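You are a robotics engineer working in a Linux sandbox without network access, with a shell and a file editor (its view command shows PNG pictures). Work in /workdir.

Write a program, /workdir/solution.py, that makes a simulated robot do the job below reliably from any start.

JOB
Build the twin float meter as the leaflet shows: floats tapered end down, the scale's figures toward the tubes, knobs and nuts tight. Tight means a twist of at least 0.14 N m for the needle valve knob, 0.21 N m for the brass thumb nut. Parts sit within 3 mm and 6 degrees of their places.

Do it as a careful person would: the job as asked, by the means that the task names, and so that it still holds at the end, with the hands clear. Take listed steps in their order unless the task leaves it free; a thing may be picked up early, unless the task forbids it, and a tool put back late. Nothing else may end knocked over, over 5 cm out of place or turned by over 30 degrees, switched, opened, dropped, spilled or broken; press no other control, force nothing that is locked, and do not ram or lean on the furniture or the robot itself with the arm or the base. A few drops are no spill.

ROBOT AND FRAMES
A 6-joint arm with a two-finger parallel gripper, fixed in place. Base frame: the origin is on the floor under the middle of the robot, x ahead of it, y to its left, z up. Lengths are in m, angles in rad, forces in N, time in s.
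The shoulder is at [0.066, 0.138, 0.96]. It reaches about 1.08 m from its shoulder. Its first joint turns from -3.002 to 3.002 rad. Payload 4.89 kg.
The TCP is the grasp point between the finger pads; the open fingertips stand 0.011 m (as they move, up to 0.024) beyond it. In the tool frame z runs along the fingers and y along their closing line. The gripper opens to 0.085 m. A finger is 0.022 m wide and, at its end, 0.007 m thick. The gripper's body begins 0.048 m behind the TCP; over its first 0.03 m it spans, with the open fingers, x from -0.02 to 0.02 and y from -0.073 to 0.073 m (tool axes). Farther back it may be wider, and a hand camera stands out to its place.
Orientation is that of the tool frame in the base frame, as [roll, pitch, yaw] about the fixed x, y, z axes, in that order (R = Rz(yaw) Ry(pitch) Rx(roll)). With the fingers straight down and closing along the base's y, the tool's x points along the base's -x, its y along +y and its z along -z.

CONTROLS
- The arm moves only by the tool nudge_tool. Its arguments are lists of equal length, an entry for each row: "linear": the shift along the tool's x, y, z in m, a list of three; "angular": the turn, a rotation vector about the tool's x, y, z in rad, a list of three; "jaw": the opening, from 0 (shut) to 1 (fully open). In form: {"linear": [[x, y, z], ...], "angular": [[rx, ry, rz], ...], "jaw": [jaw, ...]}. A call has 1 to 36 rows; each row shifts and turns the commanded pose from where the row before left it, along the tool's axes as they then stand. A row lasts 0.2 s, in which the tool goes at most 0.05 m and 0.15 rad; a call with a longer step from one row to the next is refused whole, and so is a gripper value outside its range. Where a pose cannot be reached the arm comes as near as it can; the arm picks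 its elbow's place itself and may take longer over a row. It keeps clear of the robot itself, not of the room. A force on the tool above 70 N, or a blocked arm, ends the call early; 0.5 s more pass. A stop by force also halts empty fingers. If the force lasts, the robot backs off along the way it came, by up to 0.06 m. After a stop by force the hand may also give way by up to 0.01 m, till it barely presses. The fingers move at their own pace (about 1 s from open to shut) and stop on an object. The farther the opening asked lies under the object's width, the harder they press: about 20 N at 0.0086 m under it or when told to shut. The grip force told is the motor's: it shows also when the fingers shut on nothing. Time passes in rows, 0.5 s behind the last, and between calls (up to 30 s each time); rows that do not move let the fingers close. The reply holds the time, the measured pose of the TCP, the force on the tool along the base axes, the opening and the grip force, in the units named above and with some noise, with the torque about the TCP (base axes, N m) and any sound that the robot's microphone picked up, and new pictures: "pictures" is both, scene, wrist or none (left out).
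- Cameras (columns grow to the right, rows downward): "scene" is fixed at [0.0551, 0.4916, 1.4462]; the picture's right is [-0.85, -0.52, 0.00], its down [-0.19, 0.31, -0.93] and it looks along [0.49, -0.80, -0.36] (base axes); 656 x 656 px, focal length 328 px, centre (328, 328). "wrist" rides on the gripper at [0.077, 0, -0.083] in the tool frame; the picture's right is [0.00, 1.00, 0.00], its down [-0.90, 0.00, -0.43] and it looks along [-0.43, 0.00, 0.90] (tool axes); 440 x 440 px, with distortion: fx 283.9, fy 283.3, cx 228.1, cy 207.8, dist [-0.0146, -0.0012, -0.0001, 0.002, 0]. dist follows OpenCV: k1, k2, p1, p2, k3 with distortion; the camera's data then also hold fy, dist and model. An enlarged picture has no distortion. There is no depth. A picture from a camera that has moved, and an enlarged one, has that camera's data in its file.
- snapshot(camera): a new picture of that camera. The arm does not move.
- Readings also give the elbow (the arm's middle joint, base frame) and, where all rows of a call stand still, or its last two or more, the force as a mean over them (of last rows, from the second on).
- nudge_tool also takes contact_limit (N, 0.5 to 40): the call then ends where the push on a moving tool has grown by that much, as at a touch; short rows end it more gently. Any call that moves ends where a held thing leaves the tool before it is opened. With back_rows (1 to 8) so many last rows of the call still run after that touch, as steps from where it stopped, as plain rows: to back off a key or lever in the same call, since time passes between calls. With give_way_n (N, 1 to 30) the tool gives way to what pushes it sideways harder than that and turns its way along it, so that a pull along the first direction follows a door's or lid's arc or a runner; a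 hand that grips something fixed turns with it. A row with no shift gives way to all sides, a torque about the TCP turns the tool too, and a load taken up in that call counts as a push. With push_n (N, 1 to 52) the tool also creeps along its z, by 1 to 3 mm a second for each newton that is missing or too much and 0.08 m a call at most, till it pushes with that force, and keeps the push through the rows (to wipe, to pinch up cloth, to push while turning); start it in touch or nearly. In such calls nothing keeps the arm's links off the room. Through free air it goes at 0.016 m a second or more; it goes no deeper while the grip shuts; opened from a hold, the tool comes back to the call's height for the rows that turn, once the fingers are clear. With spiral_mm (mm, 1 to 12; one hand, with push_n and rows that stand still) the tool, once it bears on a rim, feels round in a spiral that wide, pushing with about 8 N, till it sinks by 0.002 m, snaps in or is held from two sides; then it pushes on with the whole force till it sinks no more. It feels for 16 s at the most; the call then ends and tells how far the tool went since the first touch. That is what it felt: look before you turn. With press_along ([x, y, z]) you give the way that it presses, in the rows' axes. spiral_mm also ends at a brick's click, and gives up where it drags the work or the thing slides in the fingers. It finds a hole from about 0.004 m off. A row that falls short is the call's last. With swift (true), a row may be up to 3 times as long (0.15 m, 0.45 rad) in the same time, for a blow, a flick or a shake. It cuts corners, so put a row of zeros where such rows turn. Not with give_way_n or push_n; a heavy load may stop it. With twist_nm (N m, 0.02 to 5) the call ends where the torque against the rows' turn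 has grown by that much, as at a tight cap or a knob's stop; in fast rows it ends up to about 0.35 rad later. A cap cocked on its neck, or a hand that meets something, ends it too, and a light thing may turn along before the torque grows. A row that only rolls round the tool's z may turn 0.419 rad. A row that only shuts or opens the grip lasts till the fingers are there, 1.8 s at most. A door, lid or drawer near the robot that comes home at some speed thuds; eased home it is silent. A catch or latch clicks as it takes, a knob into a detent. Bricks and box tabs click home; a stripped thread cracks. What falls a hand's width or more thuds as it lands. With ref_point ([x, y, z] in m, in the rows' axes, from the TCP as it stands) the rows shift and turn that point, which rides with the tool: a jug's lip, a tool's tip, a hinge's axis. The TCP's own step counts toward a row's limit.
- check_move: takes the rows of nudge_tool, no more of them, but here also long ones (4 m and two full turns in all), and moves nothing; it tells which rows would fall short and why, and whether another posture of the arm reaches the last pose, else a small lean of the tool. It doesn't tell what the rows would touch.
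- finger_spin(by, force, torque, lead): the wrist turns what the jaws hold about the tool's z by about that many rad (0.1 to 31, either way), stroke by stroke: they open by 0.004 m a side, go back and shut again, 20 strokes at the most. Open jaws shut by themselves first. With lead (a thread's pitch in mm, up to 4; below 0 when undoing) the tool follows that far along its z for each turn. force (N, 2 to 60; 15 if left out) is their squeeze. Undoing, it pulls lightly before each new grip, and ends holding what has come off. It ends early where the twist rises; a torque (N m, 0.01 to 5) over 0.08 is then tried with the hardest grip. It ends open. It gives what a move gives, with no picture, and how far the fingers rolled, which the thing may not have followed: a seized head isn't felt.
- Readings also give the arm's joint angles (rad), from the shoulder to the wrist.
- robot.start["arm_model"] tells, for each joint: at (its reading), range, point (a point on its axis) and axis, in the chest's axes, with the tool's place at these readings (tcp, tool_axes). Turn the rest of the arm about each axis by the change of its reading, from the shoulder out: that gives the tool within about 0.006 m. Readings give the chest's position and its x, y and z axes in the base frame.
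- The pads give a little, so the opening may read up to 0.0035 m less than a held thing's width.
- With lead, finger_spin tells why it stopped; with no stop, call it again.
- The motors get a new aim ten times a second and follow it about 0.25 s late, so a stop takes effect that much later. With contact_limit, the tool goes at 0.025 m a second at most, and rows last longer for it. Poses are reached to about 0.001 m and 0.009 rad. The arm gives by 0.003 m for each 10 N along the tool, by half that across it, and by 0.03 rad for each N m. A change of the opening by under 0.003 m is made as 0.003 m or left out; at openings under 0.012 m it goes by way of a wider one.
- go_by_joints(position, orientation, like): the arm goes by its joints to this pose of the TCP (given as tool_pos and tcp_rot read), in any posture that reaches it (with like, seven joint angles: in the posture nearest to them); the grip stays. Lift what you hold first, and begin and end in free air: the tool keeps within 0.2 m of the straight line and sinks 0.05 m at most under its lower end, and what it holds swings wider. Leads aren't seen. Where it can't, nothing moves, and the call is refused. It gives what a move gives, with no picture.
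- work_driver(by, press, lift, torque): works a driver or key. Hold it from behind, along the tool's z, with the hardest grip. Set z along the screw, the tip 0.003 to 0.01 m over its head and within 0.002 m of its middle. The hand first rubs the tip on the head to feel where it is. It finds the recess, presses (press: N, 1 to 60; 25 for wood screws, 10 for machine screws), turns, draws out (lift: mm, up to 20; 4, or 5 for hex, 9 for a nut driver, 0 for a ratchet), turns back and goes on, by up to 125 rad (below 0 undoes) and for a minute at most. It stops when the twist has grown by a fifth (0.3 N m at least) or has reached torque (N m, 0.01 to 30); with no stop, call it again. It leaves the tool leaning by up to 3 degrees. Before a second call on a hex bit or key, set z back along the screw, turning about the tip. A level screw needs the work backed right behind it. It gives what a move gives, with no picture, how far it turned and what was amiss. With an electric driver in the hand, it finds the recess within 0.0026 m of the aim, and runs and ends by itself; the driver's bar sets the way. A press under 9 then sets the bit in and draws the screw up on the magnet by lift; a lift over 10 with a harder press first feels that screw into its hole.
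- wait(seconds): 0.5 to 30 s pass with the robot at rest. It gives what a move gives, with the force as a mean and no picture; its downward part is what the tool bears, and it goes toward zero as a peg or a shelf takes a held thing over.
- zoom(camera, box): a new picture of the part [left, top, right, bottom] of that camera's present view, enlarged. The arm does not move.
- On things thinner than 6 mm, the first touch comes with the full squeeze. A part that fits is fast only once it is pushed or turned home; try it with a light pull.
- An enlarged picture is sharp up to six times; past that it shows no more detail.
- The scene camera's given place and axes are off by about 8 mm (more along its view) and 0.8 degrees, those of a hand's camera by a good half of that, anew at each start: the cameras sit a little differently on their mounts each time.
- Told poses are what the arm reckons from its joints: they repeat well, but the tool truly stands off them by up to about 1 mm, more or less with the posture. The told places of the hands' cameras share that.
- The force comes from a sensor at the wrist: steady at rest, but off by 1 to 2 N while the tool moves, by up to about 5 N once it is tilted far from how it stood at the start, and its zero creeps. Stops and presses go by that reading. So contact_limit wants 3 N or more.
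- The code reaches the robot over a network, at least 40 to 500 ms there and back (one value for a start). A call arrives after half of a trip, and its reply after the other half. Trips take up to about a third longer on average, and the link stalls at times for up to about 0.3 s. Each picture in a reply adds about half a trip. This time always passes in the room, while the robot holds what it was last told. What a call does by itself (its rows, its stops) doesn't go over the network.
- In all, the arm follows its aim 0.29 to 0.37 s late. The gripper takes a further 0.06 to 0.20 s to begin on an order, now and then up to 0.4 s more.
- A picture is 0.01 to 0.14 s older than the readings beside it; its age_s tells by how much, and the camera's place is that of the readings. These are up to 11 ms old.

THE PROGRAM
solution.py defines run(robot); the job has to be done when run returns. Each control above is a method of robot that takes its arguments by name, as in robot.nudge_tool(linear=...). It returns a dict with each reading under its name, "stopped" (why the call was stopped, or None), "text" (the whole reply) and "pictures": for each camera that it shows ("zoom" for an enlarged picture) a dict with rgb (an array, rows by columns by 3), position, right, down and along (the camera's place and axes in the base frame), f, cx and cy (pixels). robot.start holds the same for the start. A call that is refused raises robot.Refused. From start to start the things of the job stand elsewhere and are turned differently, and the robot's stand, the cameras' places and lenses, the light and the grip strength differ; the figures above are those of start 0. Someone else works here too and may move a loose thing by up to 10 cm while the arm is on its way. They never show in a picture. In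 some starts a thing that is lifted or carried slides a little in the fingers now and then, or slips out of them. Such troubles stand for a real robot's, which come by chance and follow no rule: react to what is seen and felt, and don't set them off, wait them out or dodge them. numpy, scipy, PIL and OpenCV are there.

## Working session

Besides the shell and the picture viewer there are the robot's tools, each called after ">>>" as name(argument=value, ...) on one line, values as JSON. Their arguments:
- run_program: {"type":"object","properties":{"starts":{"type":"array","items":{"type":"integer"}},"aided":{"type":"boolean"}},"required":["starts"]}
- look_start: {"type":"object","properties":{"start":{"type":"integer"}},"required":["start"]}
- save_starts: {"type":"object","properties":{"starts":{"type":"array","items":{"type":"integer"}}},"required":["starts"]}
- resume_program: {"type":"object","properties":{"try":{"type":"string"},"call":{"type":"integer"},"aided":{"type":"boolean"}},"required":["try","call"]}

Start 0 reads:
clock: 0.0
tool_pos: [0.549, 0.112, 1.0731]
tcp_rot: [-3.14, 0.002, 3.14]
wrist_force: [0.0, 0.0, 0.0]
ft_torque: [0.0, 0.0, 0.0]
finger_gap: 0.0852
grip_force: 0.0
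joint angles: [-0.044, -0.005, 0.0, 1.756, 1.752, 1.573, -0.042]
elbow: [0.058, 0.0069, 1.3849]
chest position: [-0.0003, -0.0002, 0.96]
chest axes: [[1.0, -0.0002, 0.0], [0.0002, 1.0, 0.0], [0.0, 0.0, 1.0]]
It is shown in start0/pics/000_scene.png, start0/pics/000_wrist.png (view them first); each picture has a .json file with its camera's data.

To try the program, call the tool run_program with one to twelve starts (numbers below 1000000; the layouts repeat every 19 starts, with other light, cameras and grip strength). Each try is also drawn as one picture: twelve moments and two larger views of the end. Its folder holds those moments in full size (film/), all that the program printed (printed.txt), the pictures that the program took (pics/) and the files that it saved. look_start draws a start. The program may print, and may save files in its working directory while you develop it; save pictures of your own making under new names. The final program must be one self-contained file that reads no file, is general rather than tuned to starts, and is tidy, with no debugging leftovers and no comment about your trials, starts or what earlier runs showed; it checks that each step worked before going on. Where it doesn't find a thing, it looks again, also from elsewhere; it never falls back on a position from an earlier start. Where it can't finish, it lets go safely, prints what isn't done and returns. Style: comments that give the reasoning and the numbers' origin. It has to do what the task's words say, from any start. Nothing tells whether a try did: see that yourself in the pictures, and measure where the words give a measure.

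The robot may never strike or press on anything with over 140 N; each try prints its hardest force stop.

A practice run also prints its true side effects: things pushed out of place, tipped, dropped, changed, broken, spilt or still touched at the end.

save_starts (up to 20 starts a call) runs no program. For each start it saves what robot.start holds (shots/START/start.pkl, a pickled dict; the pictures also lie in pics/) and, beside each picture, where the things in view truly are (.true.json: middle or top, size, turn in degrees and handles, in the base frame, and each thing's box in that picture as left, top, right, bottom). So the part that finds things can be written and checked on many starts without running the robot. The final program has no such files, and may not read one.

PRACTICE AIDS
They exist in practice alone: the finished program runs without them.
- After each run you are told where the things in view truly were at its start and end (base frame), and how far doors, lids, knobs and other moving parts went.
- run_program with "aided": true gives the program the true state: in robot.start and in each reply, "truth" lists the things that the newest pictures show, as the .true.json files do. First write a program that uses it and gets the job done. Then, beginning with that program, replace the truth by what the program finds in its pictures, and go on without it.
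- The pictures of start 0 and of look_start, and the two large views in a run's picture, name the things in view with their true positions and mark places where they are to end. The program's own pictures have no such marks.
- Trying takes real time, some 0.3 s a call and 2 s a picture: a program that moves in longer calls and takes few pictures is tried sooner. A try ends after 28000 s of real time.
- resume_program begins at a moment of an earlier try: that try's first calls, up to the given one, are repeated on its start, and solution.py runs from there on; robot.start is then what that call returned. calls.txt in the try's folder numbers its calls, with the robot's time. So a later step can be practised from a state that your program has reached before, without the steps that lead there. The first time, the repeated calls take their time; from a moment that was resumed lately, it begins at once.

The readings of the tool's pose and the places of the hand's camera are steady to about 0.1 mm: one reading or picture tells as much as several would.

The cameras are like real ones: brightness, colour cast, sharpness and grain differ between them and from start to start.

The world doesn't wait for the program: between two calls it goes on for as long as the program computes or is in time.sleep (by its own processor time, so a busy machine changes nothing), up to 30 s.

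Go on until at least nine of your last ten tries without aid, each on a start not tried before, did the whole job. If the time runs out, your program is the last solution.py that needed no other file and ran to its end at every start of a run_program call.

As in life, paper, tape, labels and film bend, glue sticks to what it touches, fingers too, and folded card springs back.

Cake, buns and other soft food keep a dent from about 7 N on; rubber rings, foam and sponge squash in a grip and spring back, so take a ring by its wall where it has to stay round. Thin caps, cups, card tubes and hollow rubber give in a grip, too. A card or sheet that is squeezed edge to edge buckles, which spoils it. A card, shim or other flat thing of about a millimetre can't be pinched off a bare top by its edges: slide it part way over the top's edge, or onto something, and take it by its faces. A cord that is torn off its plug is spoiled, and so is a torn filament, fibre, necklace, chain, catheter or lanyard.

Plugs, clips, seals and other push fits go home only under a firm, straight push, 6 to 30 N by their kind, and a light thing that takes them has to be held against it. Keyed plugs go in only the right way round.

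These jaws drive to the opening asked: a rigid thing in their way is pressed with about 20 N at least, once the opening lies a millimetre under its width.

```bash
cd /workdir; ls -laR . | head -50; cat start0/pics/*.json; nproc; free -g; python3 -V
```

```text
.:
total 16
drwxr-xr-x  4 agent agent 4096 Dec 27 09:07 .
drwxr-xr-x 22 root  root  4096 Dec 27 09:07 ..
drwxr-xr-x  2 agent agent 4096 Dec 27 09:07 pics
drwxr-xr-x  3 agent agent 4096 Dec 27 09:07 start0

./pics:
total 8
drwxr-xr-x 2 agent agent 4096 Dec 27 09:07 .
drwxr-xr-x 4 agent agent 4096 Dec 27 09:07 ..

./start0:
total 12
drwxr-xr-x 3 agent agent 4096 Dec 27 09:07 .
drwxr-xr-x 4 agent agent 4096 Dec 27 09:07 ..
drwxr-xr-x 2 agent agent 4096 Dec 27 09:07 pics

./start0/pics:
total 900
drwxr-xr-x 2 agent agent   4096 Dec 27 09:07 .
drwxr-xr-x 3 agent agent   4096 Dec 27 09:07 ..
-rw-r--r-- 1 agent agent    197 Jan  1  1970 000_scene.json
-rw-r--r-- 1 agent agent 600740 Jan  1  1970 000_scene.png
-rw-r--r-- 1 agent agent    274 Jan  1  1970 000_wrist.json
-rw-r--r-- 1 agent agent 299962 Jan  1  1970 000_wrist.png
{"position": [0.0551, 0.4916, 1.4462], "right": [-0.853, -0.5219, 0.0], "down": [-0.187, 0.3057, -0.9336], "along": [0.4872, -0.7964, -0.3584], "f": 327.7, "cx": 328.0, "cy": 328.0, "age_s": 0.096}{"position": [0.4727, 0.1126, 1.1565], "right": [0.0022, 1.0, -0.0025], "down": [0.9023, -0.0009, 0.431], "along": [0.431, -0.0031, -0.9023], "f": 283.9, "cx": 228.1, "cy": 207.8, "fy": 283.3, "dist": [-0.0146, -0.0012, -0.0001, 0.002, 0], "model": "radial", "age_s": 0.107}2
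               total        used        free      shared  buff/cache   available
Mem:               3           0           3           0           0           3
Swap:              0           0           0
Python 3.13.15
```

View /workdir/start0/pics/000_scene.png

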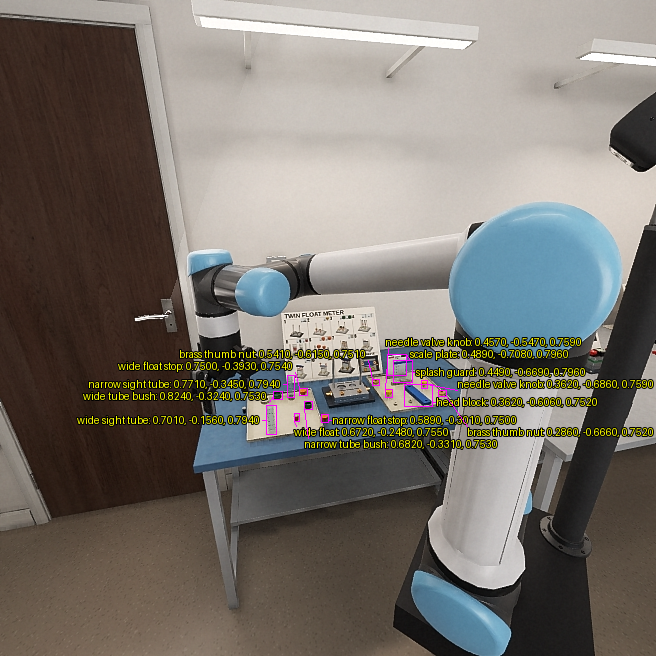

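View /workdir/start0/pics/000_wrist.png

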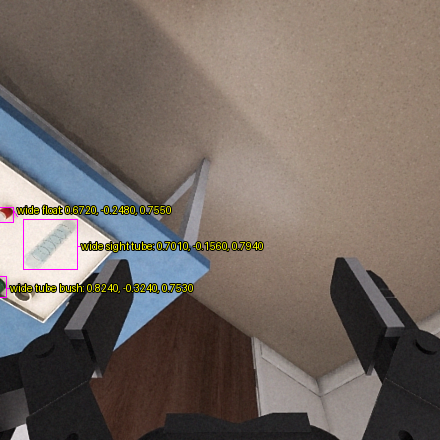

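>>> save_starts(starts=[0,1,2,3,4,5,6,7,8,9,10,11,12,13,14,15,16,17,18])

```text
shots/0: start.pkl, pics/000_scene.true.json, pics/000_wrist.true.json
shots/1: start.pkl, pics/000_scene.true.json, pics/000_wrist.true.json
shots/2: start.pkl, pics/000_scene.true.json, pics/000_wrist.true.json
shots/3: start.pkl, pics/000_scene.true.json, pics/000_wrist.true.json
shots/4: start.pkl, pics/000_scene.true.json, pics/000_wrist.true.json
shots/5: start.pkl, pics/000_scene.true.json, pics/000_wrist.true.json
shots/6: start.pkl, pics/000_scene.true.json, pics/000_wrist.true.json
shots/7: start.pkl, pics/000_scene.true.json, pics/000_wrist.true.json
shots/8: start.pkl, pics/000_scene.true.json, pics/000_wrist.true.json
shots/9: start.pkl, pics/000_scene.true.json, pics/000_wrist.true.json
shots/10: start.pkl, pics/000_scene.true.json, pics/000_wrist.true.json
shots/11: start.pkl, pics/000_scene.true.json, pics/000_wrist.true.json
shots/12: start.pkl, pics/000_scene.true.json, pics/000_wrist.true.json
shots/13: start.pkl, pics/000_scene.true.json, pics/000_wrist.true.json
shots/14: start.pkl, pics/000_scene.true.json, pics/000_wrist.true.json
shots/15: start.pkl, pics/000_scene.true.json, pics/000_wrist.true.json
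shots/16: start.pkl, pics/000_scene.true.json, pics/000_wrist.true.json
shots/17: start.pkl, pics/000_scene.true.json, pics/000_wrist.true.json
shots/18: start.pkl, pics/000_scene.true.json, pics/000_wrist.true.json
```

```bash
cd /workdir; ls -R shots/0; cat shots/0/pics/000_scene.true.json; echo; python3 -c "
import pickle
d=pickle.load(open('shots/0/start.pkl','rb'))
for k,v in d.items():
    if k=='pictures':
        for c,p in v.items(): print(c,{a:(b if a!='rgb' else b.shape) for a,b in p.items()})
    else: print(k,':',v)
"; pip list 2>/dev/null
```

```text
shots/0:
pics
start.pkl

shots/0/pics:
000_scene.json
000_scene.png
000_scene.true.json
000_wrist.json
000_wrist.png
000_wrist.true.json
{"time_s": 0.0, "things": [{"name": "wide tube bush", "centre": [0.824, -0.324, 0.753], "size": [0.033, 0.033, 0.018], "yaw": -43.0, "tilt": 0, "foot_top_z": [0.744, 0.762], "box": [273, 391, 282, 399]}, {"name": "wide sight tube", "centre": [0.701, -0.156, 0.794], "size": [0.026, 0.026, 0.1], "yaw": 0.0, "tilt": 0, "foot_top_z": [0.744, 0.844], "box": [266, 405, 276, 434]}, {"name": "wide float", "centre": [0.672, -0.248, 0.755], "size": [0.018, 0.018, 0.023], "yaw": 132.0, "tilt": 0, "foot_top_z": [0.744, 0.767], "box": [294, 413, 299, 421]}, {"name": "wide float stop", "centre": [0.75, -0.393, 0.754], "size": [0.029, 0.029, 0.02], "yaw": -154.0, "tilt": 0, "foot_top_z": [0.744, 0.764], "box": [299, 388, 307, 395]}, {"name": "narrow tube bush", "centre": [0.682, -0.331, 0.753], "size": [0.027, 0.027, 0.018], "yaw": -125.0, "tilt": 0, "foot_top_z": [0.744, 0.762], "box": [304, 401, 312, 409]}, {"name": "narrow sight tube", "centre": [0.771, -0.345, 0.794], "size": [0.02, 0.02, 0.1], "yaw": -135.0, "tilt": 0, "foot_top_z": [0.744, 0.844], "box": [287, 375, 294, 397]}, {"name":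 "narrow float stop", "centre": [0.589, -0.301, 0.75], "size": [0.023, 0.023, 0.02], "yaw": -111.0, "tilt": 0, "foot_top_z": [0.74, 0.76], "box": [321, 414, 328, 422]}, {"name": "scale plate", "centre": [0.489, -0.708, 0.796], "size": [0.08, 0.004, 0.104], "yaw": -134.0, "tilt": 0, "foot_top_z": [0.744, 0.848], "box": [387, 354, 406, 375]}, {"name": "splash guard", "centre": [0.449, -0.669, 0.796], "size": [0.08, 0.004, 0.104], "yaw": -134.0, "tilt": 0, "foot_top_z": [0.744, 0.848], "box": [393, 360, 412, 382]}, {"name": "head block", "centre": [0.362, -0.606, 0.752], "size": [0.132, 0.034, 0.016], "yaw": -36.0, "tilt": 0, "foot_top_z": [0.744, 0.76], "box": [404, 384, 432, 406]}, {"name": "needle valve knob", "centre": [0.362, -0.686, 0.759], "size": [0.026, 0.026, 0.03], "yaw": -112.0, "tilt": 0, "foot_top_z": [0.744, 0.774], "box": [421, 380, 427, 388]}, {"name": "brass thumb nut", "centre": [0.541, -0.615, 0.751], "size": [0.028, 0.028, 0.015], "yaw": 137.0, "tilt": 0, "foot_top_z": [0.744, 0.759], "box": [372, 379, 379, 385]}, {"name": "needle valve knob", "centre": [0.457, -0.547, 0.759], "size": [0.026, 0.026, 0.03], "yaw": 48.0, "tilt": 0, "foot_top_z": [0.744, 0.774], "box": [385, 389, 392, 397]}, {"name": "brass thumb nut", "centre": [0.286, -0.666, 0.752], "size": [0.028, 0.028, 0.015], "yaw": 123.0, "tilt": 6, "foot_top_z": [0.743, 0.762], "box": [438, 390, 446, 396]}]}
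stopped : None
text : clock: 0.0
tool_pos: [0.549, 0.112, 1.0731]
tcp_rot: [-3.14, 0.002, 3.14]
wrist_force: [0.0, 0.0, 0.0]
ft_torque: [0.0, 0.0, 0.0]
finger_gap: 0.0852
grip_force: 0.0
joint angles: [-0.044, -0.005, 0.0, 1.756, 1.752, 1.573, -0.042]
elbow: [0.058, 0.0069, 1.3849]
chest position: [-0.0003, -0.0002, 0.96]
chest axes: [[1.0, -0.0002, 0.0], [0.0002, 1.0, 0.0], [0.0, 0.0, 1.0]]
clock : 0.0
tool_pos : [0.549, 0.112, 1.0731]
tcp_rot : [-3.14, 0.002, 3.14]
wrist_force : [0.0, 0.0, 0.0]
ft_torque : [0.0, 0.0, 0.0]
finger_gap : 0.0852
grip_force : 0.0
joint angles : [-0.044, -0.005, 0.0, 1.756, 1.752, 1.573, -0.042]
elbow : [0.058, 0.0069, 1.3849]
chest position : [-0.0003, -0.0002, 0.96]
chest axes : [[1.0, -0.0002, 0.0], [0.0002, 1.0, 0.0], [0.0, 0.0, 1.0]]
scene {'position': array([0.0551, 0.4916, 1.4462]), 'right': array([-0.853 , -0.5219,  0.    ]), 'down': array([-0.187 ,  0.3057, -0.9336]), 'along': array([ 0.4872, -0.7964, -0.3584]), 'f': 327.7, 'cx': 328.0, 'cy': 328.0, 'age_s': 0.096, 'rgb': (656, 656, 3)}
wrist {'position': array([0.4727, 0.1126, 1.1565]), 'right': array([ 0.0022,  1.    , -0.0025]), 'down': array([ 9.023e-01, -9.000e-04,  4.310e-01]), 'along': array([ 0.431 , -0.0031, -0.9023]), 'f': 283.9, 'cx': 228.1, 'cy': 207.8, 'fy': 283.3, 'dist': array([-0.0146, -0.0012, -0.0001,  0.002 ,  0.    ]), 'model': 'radial', 'age_s': 0.107, 'rgb': (440, 440, 3)}
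arm_model : {'at': [-0.04398, -0.00524, 0.0, 1.7558, 1.75196, 1.57237, -0.04259], 'range': [[-2.96706, 2.96706], [-1.65806, 1.95477], [0.0, 0.0], [0.03491, 2.86234], [-1.15192, 4.76475], [-2.96706, 2.96706], [-3.05433, 3.05433]], 'point': [[0.06, 0.0, 0.0], [0.0661, 0.1379, 0.0], [0.0661, 0.1379, 0.0], [0.0581, 0.0071, 0.425], [0.4434, -0.0099, 0.3549], [0.449, 0.117, 0.3549], [0.549, 0.1125, 0.255]], 'axis': [[0.0, 0.0, 1.0], [0.044, 0.999, 0.0], [0.0, 0.0, 0.0], [0.044, 0.999, 0.0], [-0.044, -0.999, 0.0], [-0.999, 0.044, -0.0014], [0.0013, -0.0016, -1.0]], 'slides': [False, False, False, False, False, False, False], 'tcp': [0.5492, 0.1122, 0.113], 'tool_axes': [[-1.0, 0.0014, -0.0013], [0.0014, 1.0, -0.0016], [0.0013, -0.0016, -1.0]]}
```

```bash
cd /workdir; python3 -c "
import json,pickle
import numpy as np
from PIL import Image
for s in range(19):
    d=pickle.load(open(f'shots/{s}/start.pkl','rb'))
    t=json.load(open(f'shots/{s}/pics/000_scene.true.json'))['things']
    print('==',s,d['tool_pos'],d['tcp_rot'],d['pictures']['scene']['position'],d['pictures']['scene']['along'],d['pictures']['scene']['f'],d['pictures']['wrist']['f'],d['chest position'],d['arm_model']['point'][1])
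    for x in t: print('   ',x['name'],x['centre'],x['size'],x['yaw'],x['tilt'],x['foot_top_z'], {k:v for k,v in x.items() if k not in ('name','centre','size','yaw','tilt','foot_top_z','box')})
ims=[Image.open(f'shots/{s}/pics/000_scene.png') for s in range(19)]
for k in range(0,19,6):
    W=Image.new('RGB',(656*3,656*2))
    for i,im in enumerate(ims[k:k+6]): W.paste(im,((i%3)*656,(i//3)*656))
    W.save(f'pics/m{k}.png')
" | head -150; python3 -c "import cv2,scipy,numpy;print(cv2.__version__,scipy.__version__,numpy.__version__)"; which gcc g++ cc; python3 -c "import torch" ; python3 -c "import sklearn"; python3 -c "import numba"; python3 -c "import matplotlib"
```

```text
== 0 [0.549, 0.112, 1.0731] [-3.14, 0.002, 3.14] [0.0551 0.4916 1.4462] [ 0.4872 -0.7964 -0.3584] 327.7 283.9 [-0.0003, -0.0002, 0.96] [0.0661, 0.1379, 0.0]
    wide tube bush [0.824, -0.324, 0.753] [0.033, 0.033, 0.018] -43.0 0 [0.744, 0.762] {}
    wide sight tube [0.701, -0.156, 0.794] [0.026, 0.026, 0.1] 0.0 0 [0.744, 0.844] {}
    wide float [0.672, -0.248, 0.755] [0.018, 0.018, 0.023] 132.0 0 [0.744, 0.767] {}
    wide float stop [0.75, -0.393, 0.754] [0.029, 0.029, 0.02] -154.0 0 [0.744, 0.764] {}
    narrow tube bush [0.682, -0.331, 0.753] [0.027, 0.027, 0.018] -125.0 0 [0.744, 0.762] {}
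    narrow sight tube [0.771, -0.345, 0.794] [0.02, 0.02, 0.1] -135.0 0 [0.744, 0.844] {}
    narrow float stop [0.589, -0.301, 0.75] [0.023, 0.023, 0.02] -111.0 0 [0.74, 0.76] {}
    scale plate [0.489, -0.708, 0.796] [0.08, 0.004, 0.104] -134.0 0 [0.744, 0.848] {}
    splash guard [0.449, -0.669, 0.796] [0.08, 0.004, 0.104] -134.0 0 [0.744, 0.848] {}
    head block [0.362, -0.606, 0.752] [0.132, 0.034, 0.016] -36.0 0 [0.744, 0.76] {}
    needle valve knob [0.362, -0.686, 0.759] [0.026, 0.026, 0.03] -112.0 0 [0.744, 0.774] {}
    brass thumb nut [0.541, -0.615, 0.751] [0.028, 0.028, 0.015] 137.0 0 [0.744, 0.759] {}
    needle valve knob [0.457, -0.547, 0.759] [0.026, 0.026, 0.03] 48.0 0 [0.744, 0.774] {}
    brass thumb nut [0.286, -0.666, 0.752] [0.028, 0.028, 0.015] 123.0 6 [0.743, 0.762] {}
== 1 [0.5393, -0.3139, 1.0791] [3.14, 0.0, 3.141] [0.2246 0.642  1.445 ] [ 0.442  -0.76   -0.4765] 266.9 283.9 [0.0001, 0.0001, 0.96] [0.1605, 0.0945, 0.0]
    wide tube bush [0.787, -0.047, 0.753] [0.033, 0.033, 0.018] -60.0 0 [0.744, 0.762] {}
    wide sight tube [0.68, -0.129, 0.794] [0.026, 0.026, 0.1] 157.0 0 [0.744, 0.844] {}
    wide float [0.721, -0.148, 0.755] [0.018, 0.018, 0.023] -23.0 0 [0.744, 0.767] {}
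    wide float stop [0.917, -0.095, 0.75] [0.029, 0.029, 0.02] -142.0 0 [0.74, 0.76] {}
    narrow tube bush [0.628, -0.022, 0.749] [0.027, 0.027, 0.018] 92.0 0 [0.74, 0.758] {}
    narrow sight tube [0.77, -0.215, 0.794] [0.02, 0.02, 0.1] -133.0 0 [0.744, 0.844] {}
    narrow float [0.757, 0.065, 0.751] [0.013, 0.013, 0.023] -93.0 0 [0.74, 0.763] {}
    narrow float stop [0.719, -0.252, 0.754] [0.023, 0.023, 0.02] -57.0 0 [0.744, 0.764] {}
    scale plate [0.458, -0.565, 0.796] [0.08, 0.004, 0.104] -137.0 0 [0.744, 0.848] {}
    splash guard [0.419, -0.524, 0.796] [0.08, 0.004, 0.104] -137.0 0 [0.744, 0.848] {}
    head block [0.404, -0.422, 0.752] [0.132, 0.034, 0.016] -47.0 0 [0.744, 0.76] {}
    needle valve knob [0.443, -0.359, 0.755] [0.026, 0.026, 0.03] 78.0 0 [0.74, 0.77] {}
    brass thumb nut [0.393, -0.3, 0.75] [0.028, 0.028, 0.015] 123.0 22 [0.736, 0.763] {}
    brass thumb nut [0.319, -0.4, 0.751] [0.028, 0.028, 0.015] 135.0 0 [0.744, 0.759] {}
    float meter base [0.597, -0.336, 0.832] [0.18, 0.136, 0.184] -135.0 0 [0.74, 0.924] {}
    float meter leaflet [0.761, -0.504, 0.873] [0.42, 0.193, 0.265] -139.0 0 [0.74, 1.005] {}
== 2 [0.5443, -0.3467, 1.0151] [3.142, 0.0, -3.141] [ 0.0568 -0.4993  1.282 ] [ 0.6495  0.0744 -0.7567] 294.9 283.9 [0.0001, -0.0002, 0.96] [0.1635, 0.0913, 0.0]
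    wide tube bush [0.664, -0.258, 0.753] [0.033, 0.033, 0.018] 81.0 0 [0.744, 0.762] {}
    wide sight tube [0.828, -0.076, 0.79] [0.026, 0.026, 0.1] 134.0 0 [0.74, 0.84] {}
    wide float [0.617, -0.19, 0.755] [0.018, 0.018, 0.023] -134.0 0 [0.744, 0.767] {}
    wide float stop [0.481, -0.125, 0.75] [0.029, 0.029, 0.02] -42.0 0 [0.74, 0.76] {}
    narrow tube bush [0.865, -0.126, 0.749] [0.027, 0.027, 0.018] 31.0 0 [0.74, 0.758] {}
    narrow sight tube [0.701, -0.203, 0.794] [0.02, 0.02, 0.1] -135.0 0 [0.744, 0.844] {}
    narrow float [0.61, -0.243, 0.751] [0.013, 0.013, 0.023] 116.0 0 [0.74, 0.763] {}
    narrow float stop [0.67, -0.168, 0.754] [0.023, 0.023, 0.02] -32.0 0 [0.744, 0.764] {}
    scale plate [0.393, -0.548, 0.796] [0.08, 0.004, 0.104] -135.0 0 [0.744, 0.848] {}
    splash guard [0.353, -0.508, 0.796] [0.08, 0.004, 0.104] -135.0 0 [0.744, 0.848] {}
    head block [0.334, -0.409, 0.752] [0.132, 0.034, 0.016] 74.0 0 [0.744, 0.76] {}
    needle valve knob [0.416, -0.442, 0.759] [0.026, 0.026, 0.03] -8.0 0 [0.744, 0.774] {}
    brass thumb nut [0.172, -0.423, 0.75] [0.028, 0.028, 0.015] 17.0 22 [0.736, 0.764] {}
    needle valve knob [0.243, -0.604, 0.753] [0.026, 0.026, 0.03] -48.0 90 [0.735, 0.771] {}
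    brass thumb nut [0.249, -0.331, 0.748] [0.028, 0.028, 0.015] -134.0 0 [0.74, 0.755] {}
    float meter base [0.527, -0.336, 0.832] [0.18, 0.136, 0.184] -135.0 0 [0.74, 0.924] {}
== 3 [0.6169, 0.0042, 1.0575] [3.142, 0.0, 3.142] [ 0.225  -0.4972  1.4413] [ 0.4779  0.2696 -0.836 ] 248.6 283.9 [0.0, 0.0, 0.9601] [0.0922, 0.1342, 0.0]
    wide tube bush [0.622, -0.236, 0.753] [0.033, 0.033, 0.018] 88.0 0 [0.744, 0.762] {}
    wide sight tube [0.702, -0.258, 0.79] [0.026, 0.026, 0.1] -50.0 0 [0.74, 0.84] {}
    wide float [0.678, -0.152, 0.755] [0.018, 0.018, 0.023] 65.0 0 [0.744, 0.767] {}
    wide float stop [0.513, -0.104, 0.754] [0.029, 0.029, 0.02] 45.0 0 [0.744, 0.764] {}
    narrow tube bush [0.596, -0.106, 0.753] [0.027, 0.027, 0.018] 84.0 0 [0.744, 0.762] {}
    narrow sight tube [0.677, -0.199, 0.794] [0.02, 0.02, 0.1] -138.0 0 [0.744, 0.844] {}
    narrow float [0.851, -0.132, 0.751] [0.013, 0.013, 0.023] 41.0 0 [0.74, 0.763] {}
    narrow float stop [0.826, -0.1, 0.75] [0.023, 0.023, 0.02] -36.0 57 [0.733, 0.767] {}
    scale plate [0.39, -0.555, 0.796] [0.08, 0.004, 0.104] -135.0 0 [0.744, 0.848] {}
    splash guard [0.35, -0.516, 0.796] [0.08, 0.004, 0.104] -135.0 0 [0.744, 0.848] {}
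    head block [0.303, -0.47, 0.752] [0.132, 0.034, 0.016] -135.0 0 [0.744, 0.76] {}
    needle valve knob [0.468, -0.532, 0.749] [0.026, 0.026, 0.03] 53.0 56 [0.728, 0.77] {}
    brass thumb nut [0.146, -0.434, 0.748] [0.028, 0.028, 0.015] -15.0 0 [0.74, 0.755] {}
    needle valve knob [0.294, -0.591, 0.759] [0.026, 0.026, 0.03] -47.0 0 [0.744, 0.774] {}
    brass thumb nut [0.409, -0.474, 0.751] [0.028, 0.028, 0.015] 71.0 0 [0.744, 0.759] {}
    tube parts tray [0.65, -0.11, 0.748] [0.25, 0.26, 0.016] -138.0 0 [0.74, 0.756] {}
== 4 [0.4189, -0.1734, 1.0815] [-3.141, 0.0, 3.14] [ 0.4028 -0.4973  1.2803] [ 0.2676  0.2616 -0.9273] 219.8 283.9 [0.0001, -0.0001, 0.96] [0.1583, 0.0969, 0.0]
    wide tube bush [0.848, -0.231, 0.753] [0.033, 0.033, 0.018] 89.0 0 [0.744, 0.762] {}
    wide sight tube [0.742, -0.119, 0.79] [0.026, 0.026, 0.1] -21.0 0 [0.74, 0.84] {}
    wide float [0.807, -0.18, 0.755] [0.018, 0.018, 0.023] 117.0 0 [0.744, 0.767] {}
    wide float stop [0.853, -0.009, 0.75] [0.029, 0.029, 0.02] -44.0 0 [0.74, 0.76] {}
    narrow tube bush [0.919, -0.211, 0.753] [0.027, 0.027, 0.018] 101.0 0 [0.744, 0.762] {}
    narrow sight tube [0.913, -0.274, 0.794] [0.02, 0.02, 0.1] -135.0 0 [0.744, 0.844] {}
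    narrow float [0.964, -0.272, 0.755] [0.013, 0.013, 0.023] 22.0 0 [0.744, 0.767] {}
    narrow float stop [0.84, -0.363, 0.751] [0.023, 0.023, 0.02] 139.0 90 [0.738, 0.765] {}
    scale plate [0.554, -0.614, 0.796] [0.08, 0.004, 0.104] -143.0 0 [0.744, 0.848] {}
    splash guard [0.52, -0.569, 0.796] [0.08, 0.004, 0.104] -143.0 0 [0.744, 0.848] {}
    head block [0.476, -0.555, 0.752] [0.132, 0.034, 0.016] -147.0 0 [0.744, 0.76] {}
    needle valve knob [0.435, -0.502, 0.759] [0.026, 0.026, 0.03] -116.0 0 [0.744, 0.774] {}
    brass thumb nut [0.623, -0.539, 0.751] [0.028, 0.028, 0.015] 78.0 0 [0.744, 0.759] {}
    needle valve knob [0.496, -0.699, 0.755] [0.026, 0.026, 0.03] 5.0 0 [0.74, 0.77] {}
    brass thumb nut [0.549, -0.479, 0.751] [0.028, 0.028, 0.015] -43.0 0 [0.744, 0.759] {}
== 5 [0.4586, -0.2464, 1.0157] [3.141, 0.0, 3.141] [0.4031 0.6404 1.2875] [ 0.2967 -0.9251 -0.237 ] 287.1 283.9 [0.0, -0.0001, 0.9598] [0.1631, 0.0917, 0.0]
    wide tube bush [0.742, -0.11, 0.753] [0.033, 0.033, 0.018] 2.0 0 [0.744, 0.762] {}
    wide sight tube [0.745, -0.037, 0.794] [0.026, 0.026, 0.1] 94.0 0 [0.744, 0.844] {}
    wide float [0.605, -0.107, 0.751] [0.018, 0.018, 0.023] -71.0 0 [0.74, 0.763] {}
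    wide float stop [0.684, -0.015, 0.754] [0.029, 0.029, 0.02] -108.0 0 [0.744, 0.764] {}
    narrow tube bush [0.688, 0.051, 0.753] [0.027, 0.027, 0.018] 7.0 0 [0.744, 0.762] {}
    narrow sight tube [0.815, -0.103, 0.794] [0.02, 0.02, 0.1] -124.0 0 [0.744, 0.844] {}
    narrow float [0.838, 0.021, 0.755] [0.013, 0.013, 0.023] 129.0 0 [0.744, 0.767] {}
    narrow float stop [0.8, -0.039, 0.754] [0.023, 0.023, 0.02] -93.0 0 [0.744, 0.764] {}
    scale plate [0.452, -0.479, 0.796] [0.08, 0.004, 0.104] -131.0 0 [0.744, 0.848] {}
    splash guard [0.41, -0.443, 0.796] [0.08, 0.004, 0.104] -131.0 0 [0.744, 0.848] {}
    head block [0.36, -0.399, 0.752] [0.132, 0.034, 0.016] -131.0 0 [0.744, 0.76] {}
    needle valve knob [0.486, -0.335, 0.755] [0.026, 0.026, 0.03] -120.0 0 [0.74, 0.77] {}
    brass thumb nut [0.429, -0.313, 0.752] [0.028, 0.028, 0.015] -99.0 6 [0.743, 0.762] {}
    needle valve knob [0.338, -0.266, 0.759] [0.026, 0.026, 0.03] -28.0 0 [0.744, 0.774] {}
    float meter base [0.598, -0.265, 0.832] [0.18, 0.136, 0.184] -135.0 0 [0.74, 0.924] {}
    frame parts tray [0.373, -0.411, 0.75] [0.25, 0.26, 0.02] -131.0 0 [0.74, 0.76] {}
== 6 [0.3744, -0.2409, 1.0744] [-3.141, 0.0, 3.141] [ 0.2242 -0.6472  1.4408] [ 0.404   0.2618 -0.8765] 250.8 283.9 [0.0, -0.0001, 0.96] [0.176, 0.0748, 0.0]
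    wide tube bush [0.859, -0.113, 0.753] [0.033, 0.033, 0.018] -142.0 0 [0.744, 0.762] {}
    wide sight tube [0.848, -0.403, 0.794] [0.026, 0.026, 0.1] -81.0 0 [0.744, 0.844] {}
    wide float [0.638, -0.236, 0.751] [0.018, 0.018, 0.023] 119.0 0 [0.74, 0.763] {}
    wide float stop [0.986, -0.261, 0.754] [0.029, 0.029, 0.02] 66.0 0 [0.744, 0.764] {}
    narrow tube bush [0.744, -0.21, 0.753] [0.027, 0.027, 0.018] 90.0 0 [0.744, 0.762] {}
    narrow sight tube [0.881, -0.344, 0.794] [0.02, 0.02, 0.1] -136.0 0 [0.744, 0.844] {}
    narrow float [0.773, -0.105, 0.751] [0.013, 0.013, 0.023] -154.0 0 [0.74, 0.763] {}
    narrow float stop [0.925, -0.252, 0.754] [0.023, 0.023, 0.02] 41.0 0 [0.744, 0.764] {}
    scale plate [0.558, -0.713, 0.796] [0.08, 0.004, 0.104] -129.0 0 [0.744, 0.848] {}
    splash guard [0.514, -0.678, 0.796] [0.08, 0.004, 0.104] -129.0 0 [0.744, 0.848] {}
    head block [0.463, -0.636, 0.752] [0.132, 0.034, 0.016] -129.0 0 [0.744, 0.76] {}
    needle valve knob [0.432, -0.481, 0.755] [0.026, 0.026, 0.03] 19.0 0 [0.74, 0.77] {}
    brass thumb nut [0.482, -0.77, 0.751] [0.028, 0.028, 0.015] -156.0 0 [0.744, 0.759] {}
    needle valve knob [0.393, -0.597, 0.759] [0.026, 0.026, 0.03] -20.0 0 [0.744, 0.774] {}
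    brass thumb nut [0.375, -0.741, 0.75] [0.028, 0.028, 0.015] -6.0 20 [0.736, 0.763] {}
== 7 [0.2699, -0.5631, 1.0958] [3.14, 0.0, 3.142] [0.4009 0.6406 1.4454] [ 0.0836 -0.8933 -0.4417] 310.4 283.9 [-0.0, 0.0, 0.96] [0.1968, 0.0181, 0.0]
    wide tube bush [0.754, -0.254, 0.753] [0.033, 0.033, 0.018] 112.0 0 [0.744, 0.762] {}
    wide sight tube [0.632, -0.134, 0.794] [0.026, 0.026, 0.1] -171.0 0 [0.744, 0.844] {}
    wide float [0.741, -0.188, 0.755] [0.018, 0.018, 0.023] -160.0 0 [0.744, 0.767] {}
    wide float stop [0.527, -0.246, 0.75] [0.029, 0.029, 0.02] -62.0 0 [0.74, 0.76] {}
    narrow tube bush [0.768, -0.133, 0.753] [0.027, 0.027, 0.018] 71.0 0 [0.744, 0.762] {}
    narrow sight tube [0.736, -0.309, 0.794] [0.02, 0.02, 0.1] -135.0 0 [0.744, 0.844] {}
    narrow float [0.744, -0.065, 0.751] [0.013, 0.013, 0.023] 133.0 0 [0.74, 0.763] {}
    narrow float stop [0.688, -0.227, 0.754] [0.023, 0.023, 0.02] 37.0 0 [0.744, 0.764] {}
    scale plate [0.421, -0.657, 0.796] [0.08, 0.004, 0.104] -136.0 0 [0.744, 0.848] {}
    splash guard [0.383, -0.617, 0.796] [0.08, 0.004, 0.104] -136.0 0 [0.744, 0.848] {}
    head block [0.281, -0.597, 0.752] [0.132, 0.034, 0.016] -63.0 0 [0.744, 0.76] {}
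    needle valve knob [0.41, -0.446, 0.749] [0.026, 0.026, 0.03] 61.0 56 [0.728, 0.77] {}
    brass thumb nut [0.28, -0.454, 0.75] [0.028, 0.028, 0.015] 142.0 26 [0.735, 0.765] {}
    needle valve knob [0.458, -0.529, 0.759] [0.026, 0.026, 0.03] 51.0 0 [0.744, 0.774] {}
    brass thumb nut [0.483, -0.616, 0.752] [0.028, 0.028, 0.015] 73.0 7 [0.743, 0.762] {}
    frame parts tray [0.35, -0.582, 0.75] [0.25, 0.26, 0.02] -136.0 0 [0.74, 0.76] {}
== 8 [0.4021, -0.3665, 0.9995] [-3.141, 0.0, -3.14] [ 0.3983 -0.647   1.4401] [-0.1611  0.2858 -0.9447] 245.0 283.9 [-0.0001, -0.0, 0.96] [0.1824, 0.0638, 0.0]
    wide tube bush [0.474, -0.666, 0.753] [0.033, 0.033, 0.018] -83.0 0 [0.744, 0.762] {}
    wide sight tube [0.677, -0.712, 0.794] [0.026, 0.026, 0.1] -167.0 0 [0.744, 0.844] {}
    wide float [0.644, -0.587, 0.755] [0.018, 0.018, 0.023] -146.0 0 [0.744, 0.767] {}
    wide float stop [0.563, -0.46, 0.75] [0.029, 0.029, 0.02] -124.0 0 [0.74, 0.76] {}
    narrow tube bush [0.557, -0.601, 0.753] [0.027, 0.027, 0.018] -45.0 0 [0.744, 0.762] {}
    narrow sight tube [0.529, -0.72, 0.794] [0.02, 0.02, 0.1] 178.0 0 [0.744, 0.844] {}
    narrow float [0.534, -0.685, 0.755] [0.013, 0.013, 0.023] -73.0 0 [0.744, 0.767] {}
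    narrow float stop [0.459, -0.725, 0.754] [0.023, 0.023, 0.02] 102.0 0 [0.744, 0.764] {}
    scale plate [0.015, -0.706, 0.796] [0.08, 0.004, 0.104] -164.0 0 [0.744, 0.848] {}
    splash guard [-0.001, -0.652, 0.796] [0.08, 0.004, 0.104] -164.0 0 [0.744, 0.848] {}
    head block [-0.022, -0.607, 0.752] [0.132, 0.034, 0.016] -178.0 0 [0.744, 0.76] {}
    needle valve knob [0.11, -0.616, 0.759] [0.026, 0.026, 0.03] -46.0 0 [0.744, 0.774] {}
    brass thumb nut [0.038, -0.737, 0.75] [0.028, 0.028, 0.015] -75.0 21 [0.738, 0.762] {}
    needle valve knob [0.169, -0.493, 0.755] [0.026, 0.026, 0.03] 2.0 0 [0.74, 0.77] {}
    brass thumb nut [-0.024, -0.463, 0.75] [0.028, 0.028, 0.015] -157.0 21 [0.737, 0.762] {}
    float meter base [0.285, -0.66, 0.832] [0.18, 0.136, 0.184] -180.0 0 [0.74, 0.924] {}
== 9 [0.637, 0.0112, 1.0906] [-3.142, 0.0, 3.141] [ 0.2244 -0.4961  1.4413] [ 0.4171  0.3679 -0.8311] 254.8 283.9 [-0.0001, 0.0001, 0.96] [0.0894, 0.1348, 0.0]
4.12.0 1.16.1 2.3.5Traceback (most recent call last):
  File "<string>", line 9, in <module>
    for x in t: print('   ',x['name'],x['centre'],x['size'],x['yaw'],x['tilt'],x['foot_top_z'], {k:v for k,v in x.items() if k not in ('name','centre','size','yaw','tilt','foot_top_z','box')})
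                ~~~~~^^^^^^^^^^^^^^^^^^^^^^^^^^^^^^^^^^^^^^^^^^^^^^^^^^^^^^^^^^^^^^^^^^^^^^^^^^^^^^^^^^^^^^^^^^^^^^^^^^^^^^^^^^^^^^^^^^^^^^^^^^^^^^^^^^^^^^^^^^^^^^^^^^^^^^^^^^^^^^^^^^^^^^^^^^^
BrokenPipeError: [Errno 32] Broken pipe
which: no gcc in (/usr/local/sbin:/usr/local/bin:/usr/sbin:/usr/bin:/sbin:/bin)
which: no g++ in (/usr/local/sbin:/usr/local/bin:/usr/sbin:/usr/bin:/sbin:/bin)
which: no cc in (/usr/local/sbin:/usr/local/bin:/usr/sbin:/usr/bin:/sbin:/bin)
Traceback (most recent call last):
  File "<string>", line 1, in <module>
    import torch
ModuleNotFoundError: No module named 'torch'
Traceback (most recent call last):
  File "<string>", line 1, in <module>
    import sklearn
ModuleNotFoundError: No module named 'sklearn'
Traceback (most recent call last):
  File "<string>", line 1, in <module>
    import numba
ModuleNotFoundError: No module named 'numba'
Traceback (most recent call last):
  File "<string>", line 1, in <module>
    import matplotlib
ModuleNotFoundError: No module named 'matplotlib'
```

View /workdir/pics/m0.png

```text
The path /workdir/pics/m0.png does not exist. Please provide a valid path.
```

```bash
cd /workdir; python3 -c "
import json,pickle
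import numpy as np
from PIL import Image
for s in range(19):
    d=pickle.load(open(f'shots/{s}/start.pkl','rb'))
    t=json.load(open(f'shots/{s}/pics/000_scene.true.json'))['things']+json.load(open(f'shots/{s}/pics/000_wrist.true.json'))['things']
    print('==',s,d['tool_pos'],d['pictures']['scene']['position'],d['pictures']['scene']['f'],d['pictures']['wrist']['f'],d['chest position'])
    seen=set()
    for x in t:
        k=(x['name'],tuple(x['centre']))
        if k in seen: continue
        seen.add(k)
        if x['tilt']>0 or any(w in x['name'] for w in ('base','tray','leaflet')) : print('   ',x['name'],x['centre'],x['yaw'],x['tilt'])
ims=[Image.open(f'shots/{s}/pics/000_scene.png') for s in range(19)]
for k in range(0,19,6):
    W=Image.new('RGB',(656*3,656*2))
    for i,im in enumerate(ims[k:k+6]): W.paste(im,((i%3)*656,(i//3)*656))
    W.save(f'pics/m{k}.png')
"
```

```text
== 0 [0.549, 0.112, 1.0731] [0.0551 0.4916 1.4462] 327.7 283.9 [-0.0003, -0.0002, 0.96]
    brass thumb nut [0.286, -0.666, 0.752] 123.0 6
== 1 [0.5393, -0.3139, 1.0791] [0.2246 0.642  1.445 ] 266.9 283.9 [0.0001, 0.0001, 0.96]
    brass thumb nut [0.393, -0.3, 0.75] 123.0 22
    float meter base [0.597, -0.336, 0.832] -135.0 0
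    float meter leaflet [0.761, -0.504, 0.873] -139.0 0
== 2 [0.5443, -0.3467, 1.0151] [ 0.0568 -0.4993  1.282 ] 294.9 283.9 [0.0001, -0.0002, 0.96]
    brass thumb nut [0.172, -0.423, 0.75] 17.0 22
    needle valve knob [0.243, -0.604, 0.753] -48.0 90
    float meter base [0.527, -0.336, 0.832] -135.0 0
== 3 [0.6169, 0.0042, 1.0575] [ 0.225  -0.4972  1.4413] 248.6 283.9 [0.0, 0.0, 0.9601]
    narrow float stop [0.826, -0.1, 0.75] -36.0 57
    needle valve knob [0.468, -0.532, 0.749] 53.0 56
    tube parts tray [0.65, -0.11, 0.748] -138.0 0
== 4 [0.4189, -0.1734, 1.0815] [ 0.4028 -0.4973  1.2803] 219.8 283.9 [0.0001, -0.0001, 0.96]
    narrow float stop [0.84, -0.363, 0.751] 139.0 90
== 5 [0.4586, -0.2464, 1.0157] [0.4031 0.6404 1.2875] 287.1 283.9 [0.0, -0.0001, 0.9598]
    brass thumb nut [0.429, -0.313, 0.752] -99.0 6
    float meter base [0.598, -0.265, 0.832] -135.0 0
    frame parts tray [0.373, -0.411, 0.75] -131.0 0
== 6 [0.3744, -0.2409, 1.0744] [ 0.2242 -0.6472  1.4408] 250.8 283.9 [0.0, -0.0001, 0.96]
    brass thumb nut [0.375, -0.741, 0.75] -6.0 20
== 7 [0.2699, -0.5631, 1.0958] [0.4009 0.6406 1.4454] 310.4 283.9 [-0.0, 0.0, 0.96]
    needle valve knob [0.41, -0.446, 0.749] 61.0 56
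    brass thumb nut [0.28, -0.454, 0.75] 142.0 26
    brass thumb nut [0.483, -0.616, 0.752] 73.0 7
    frame parts tray [0.35, -0.582, 0.75] -136.0 0
== 8 [0.4021, -0.3665, 0.9995] [ 0.3983 -0.647   1.4401] 245.0 283.9 [-0.0001, -0.0, 0.96]
    brass thumb nut [0.038, -0.737, 0.75] -75.0 21
    brass thumb nut [-0.024, -0.463, 0.75] -157.0 21
    float meter base [0.285, -0.66, 0.832] -180.0 0
== 9 [0.637, 0.0112, 1.0906] [ 0.2244 -0.4961  1.4413] 254.8 283.9 [-0.0001, 0.0001, 0.96]
    brass thumb nut [0.366, -0.441, 0.752] 39.0 6
    tube parts tray [0.805, -0.185, 0.748] -135.0 0
== 10 [0.5456, -0.3187, 1.0093] [0.3992 0.4906 1.4456] 257.3 283.9 [-0.0001, -0.0, 0.9601]
    narrow float [0.618, -0.152, 0.75] 65.0 89
    float meter base [0.598, -0.407, 0.832] -135.0 0
    tube parts tray [0.75, -0.144, 0.748] -128.0 0
    float meter leaflet [0.839, -0.497, 0.873] -141.0 0
    frame parts tray [0.386, -0.571, 0.75] -139.0 0
== 11 [0.1537, -0.5084, 1.0027] [ 0.2211 -0.6449  1.2809] 231.5 283.9 [0.0, -0.0, 0.96]
    narrow float [0.797, -0.261, 0.75] -108.0 89
    frame parts tray [0.387, -0.632, 0.75] -138.0 0
== 12 [0.4849, -0.178, 0.9983] [ 0.0566 -0.6473  1.2823] 269.6 283.9 [-0.0001, 0.0002, 0.9599]
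    needle valve knob [0.433, -0.658, 0.753] -43.0 90
    brass thumb nut [0.544, -0.42, 0.752] 129.0 7
    brass thumb nut [0.491, -0.396, 0.75] -169.0 20
    float meter base [0.739, -0.407, 0.832] -135.0 0
== 13 [0.3087, -0.5382, 1.055] [0.4014 0.6413 1.2844] 282.5 283.9 [0.0, 0.0001, 0.9598]
    frame parts tray [0.422, -0.614, 0.75] -135.0 0
    float meter base [0.633, -0.442, 0.832] -135.0 0
== 14 [0.5089, -0.0746, 1.0082] [ 0.4022 -0.6454  1.4408] 287.0 283.9 [-0.0001, -0.0002, 0.9598]
    brass thumb nut [0.404, -0.394, 0.752] 137.0 6
    float meter base [0.668, -0.336, 0.832] -135.0 0
== 15 [0.291, -0.3326, 1.0891] [ 0.3997 -0.6461  1.2803] 219.8 283.9 [0.0002, -0.0001, 0.9599]
    brass thumb nut [0.301, -0.666, 0.75] -154.0 22
    needle valve knob [0.417, -0.742, 0.759] -156.0 11
== 16 [0.3582, -0.2592, 1.0794] [0.4036 0.6403 1.2884] 255.8 283.9 [0.0001, -0.0, 0.96]
    float meter base [0.562, -0.371, 0.832] -135.0 0
== 17 [0.5548, 0.08, 1.0272] [0.225  0.641  1.2881] 293.4 283.9 [0.0001, 0.0001, 0.9599]
    wide float stop [0.931, -0.044, 0.751] 40.0 10
    tube parts tray [0.776, -0.08, 0.748] -135.0 0
== 18 [0.4247, -0.2634, 1.0716] [ 0.057  -0.6467  1.2829] 291.3 283.9 [-0.0, 0.0001, 0.96]
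    float meter base [0.562, -0.442, 0.832] -135.0 0
```

View /workdir/pics/m0.png

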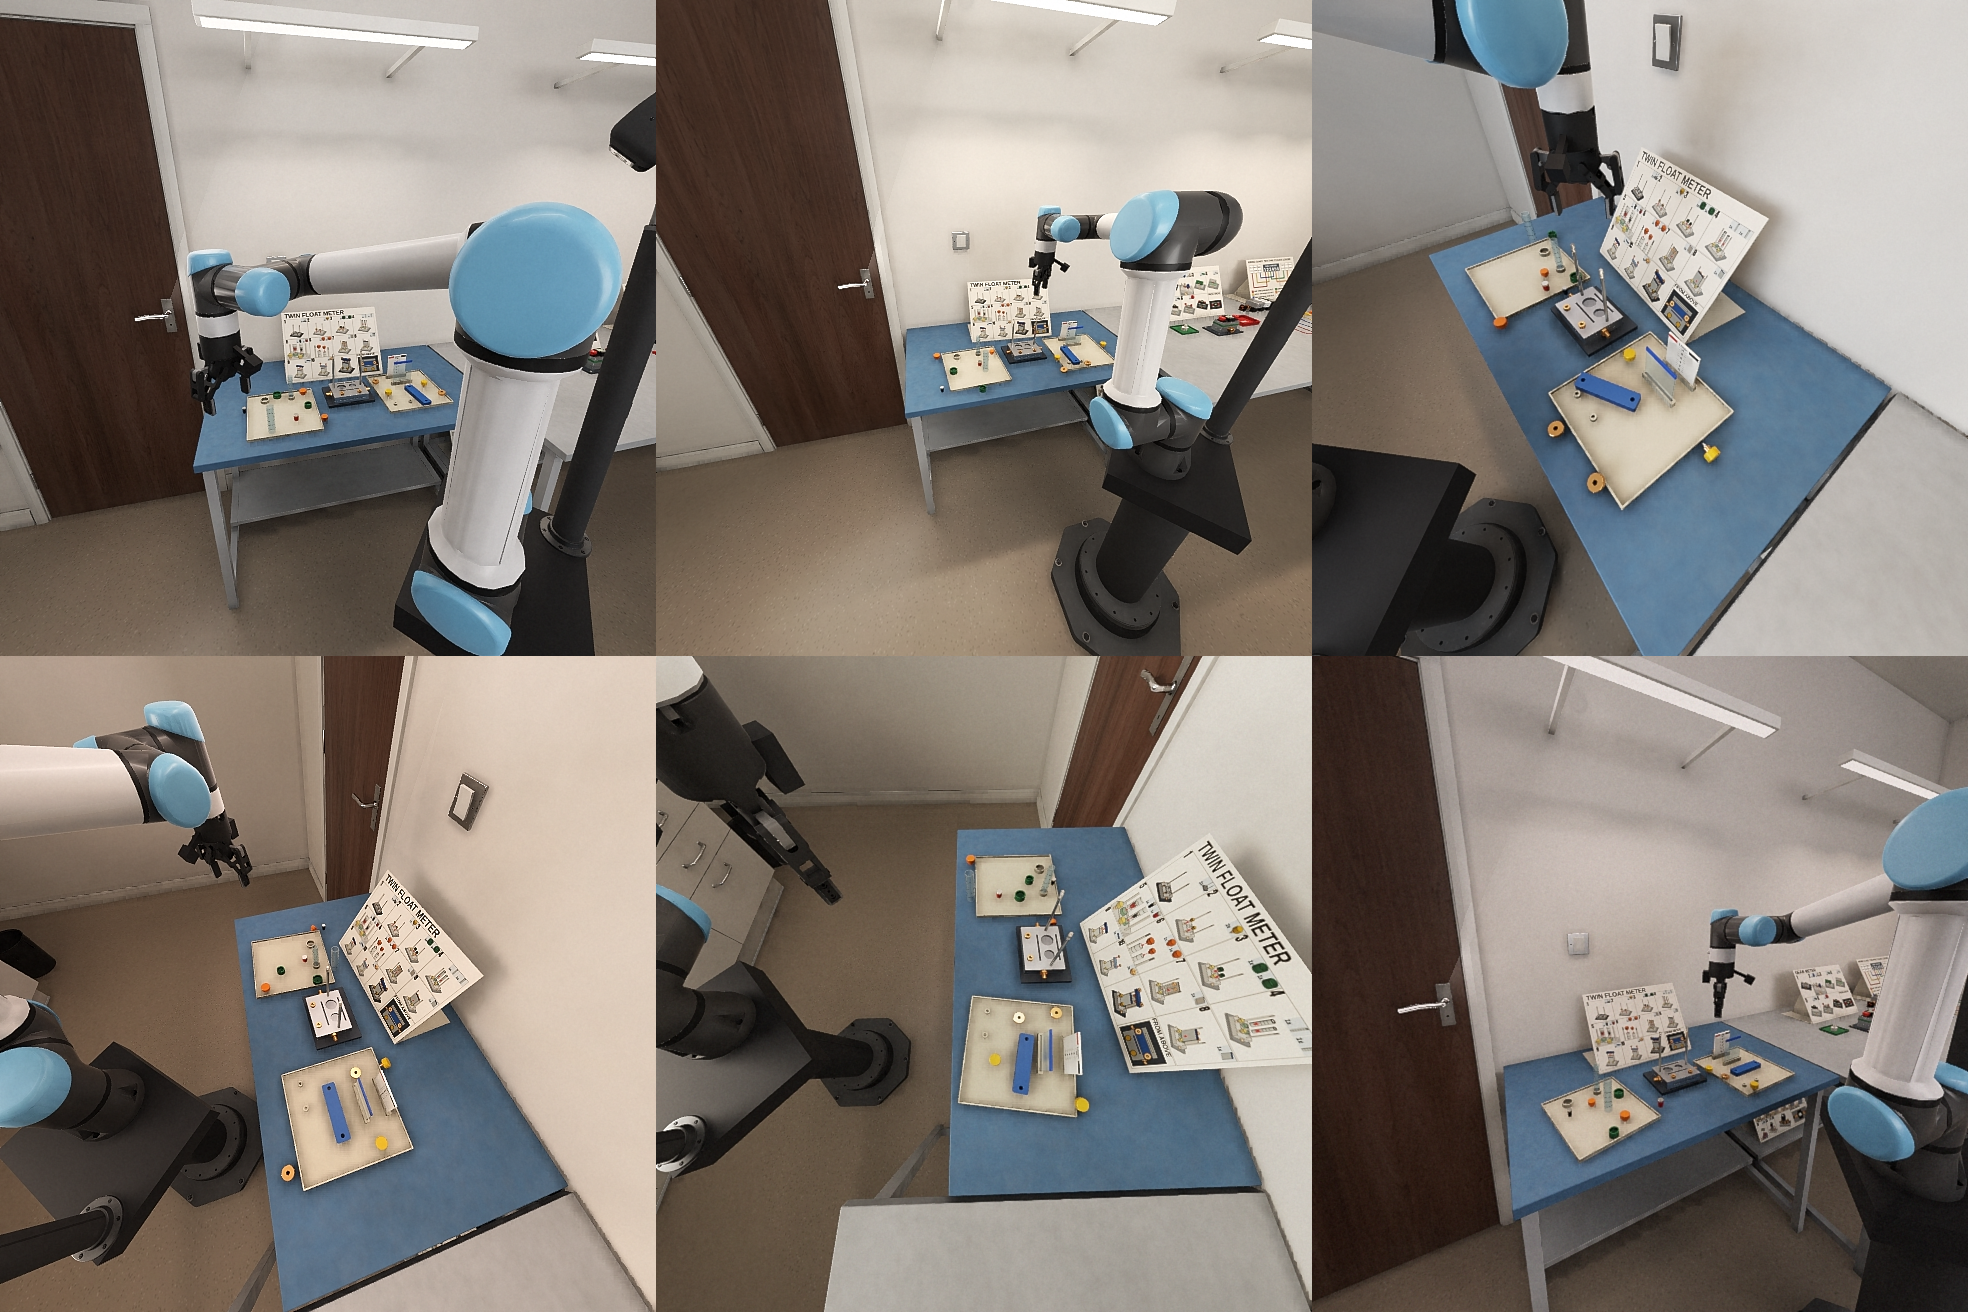

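>>> look_start(start=2)

```text
clock: 0.0
tool_pos: [0.5443, -0.3467, 1.0151]
tcp_rot: [3.142, 0.0, -3.141]
wrist_force: [0.0, 0.0, 0.0]
ft_torque: [0.0, 0.0, 0.0]
finger_gap: 0.0852
grip_force: 0.0
joint angles: [-0.848, 0.251, 0.0, 1.616, 1.868, 1.571, -0.848]
elbow: [0.1349, -0.0751, 1.3721]
chest position: [0.0001, -0.0002, 0.96]
chest axes: [[1.0, 0.0, 0.0], [0.0, 1.0, 0.0], [0.0, 0.0, 1.0]]
pictures: runs/002_start2/pics/000_scene.png, runs/002_start2/pics/000_wrist.png
```

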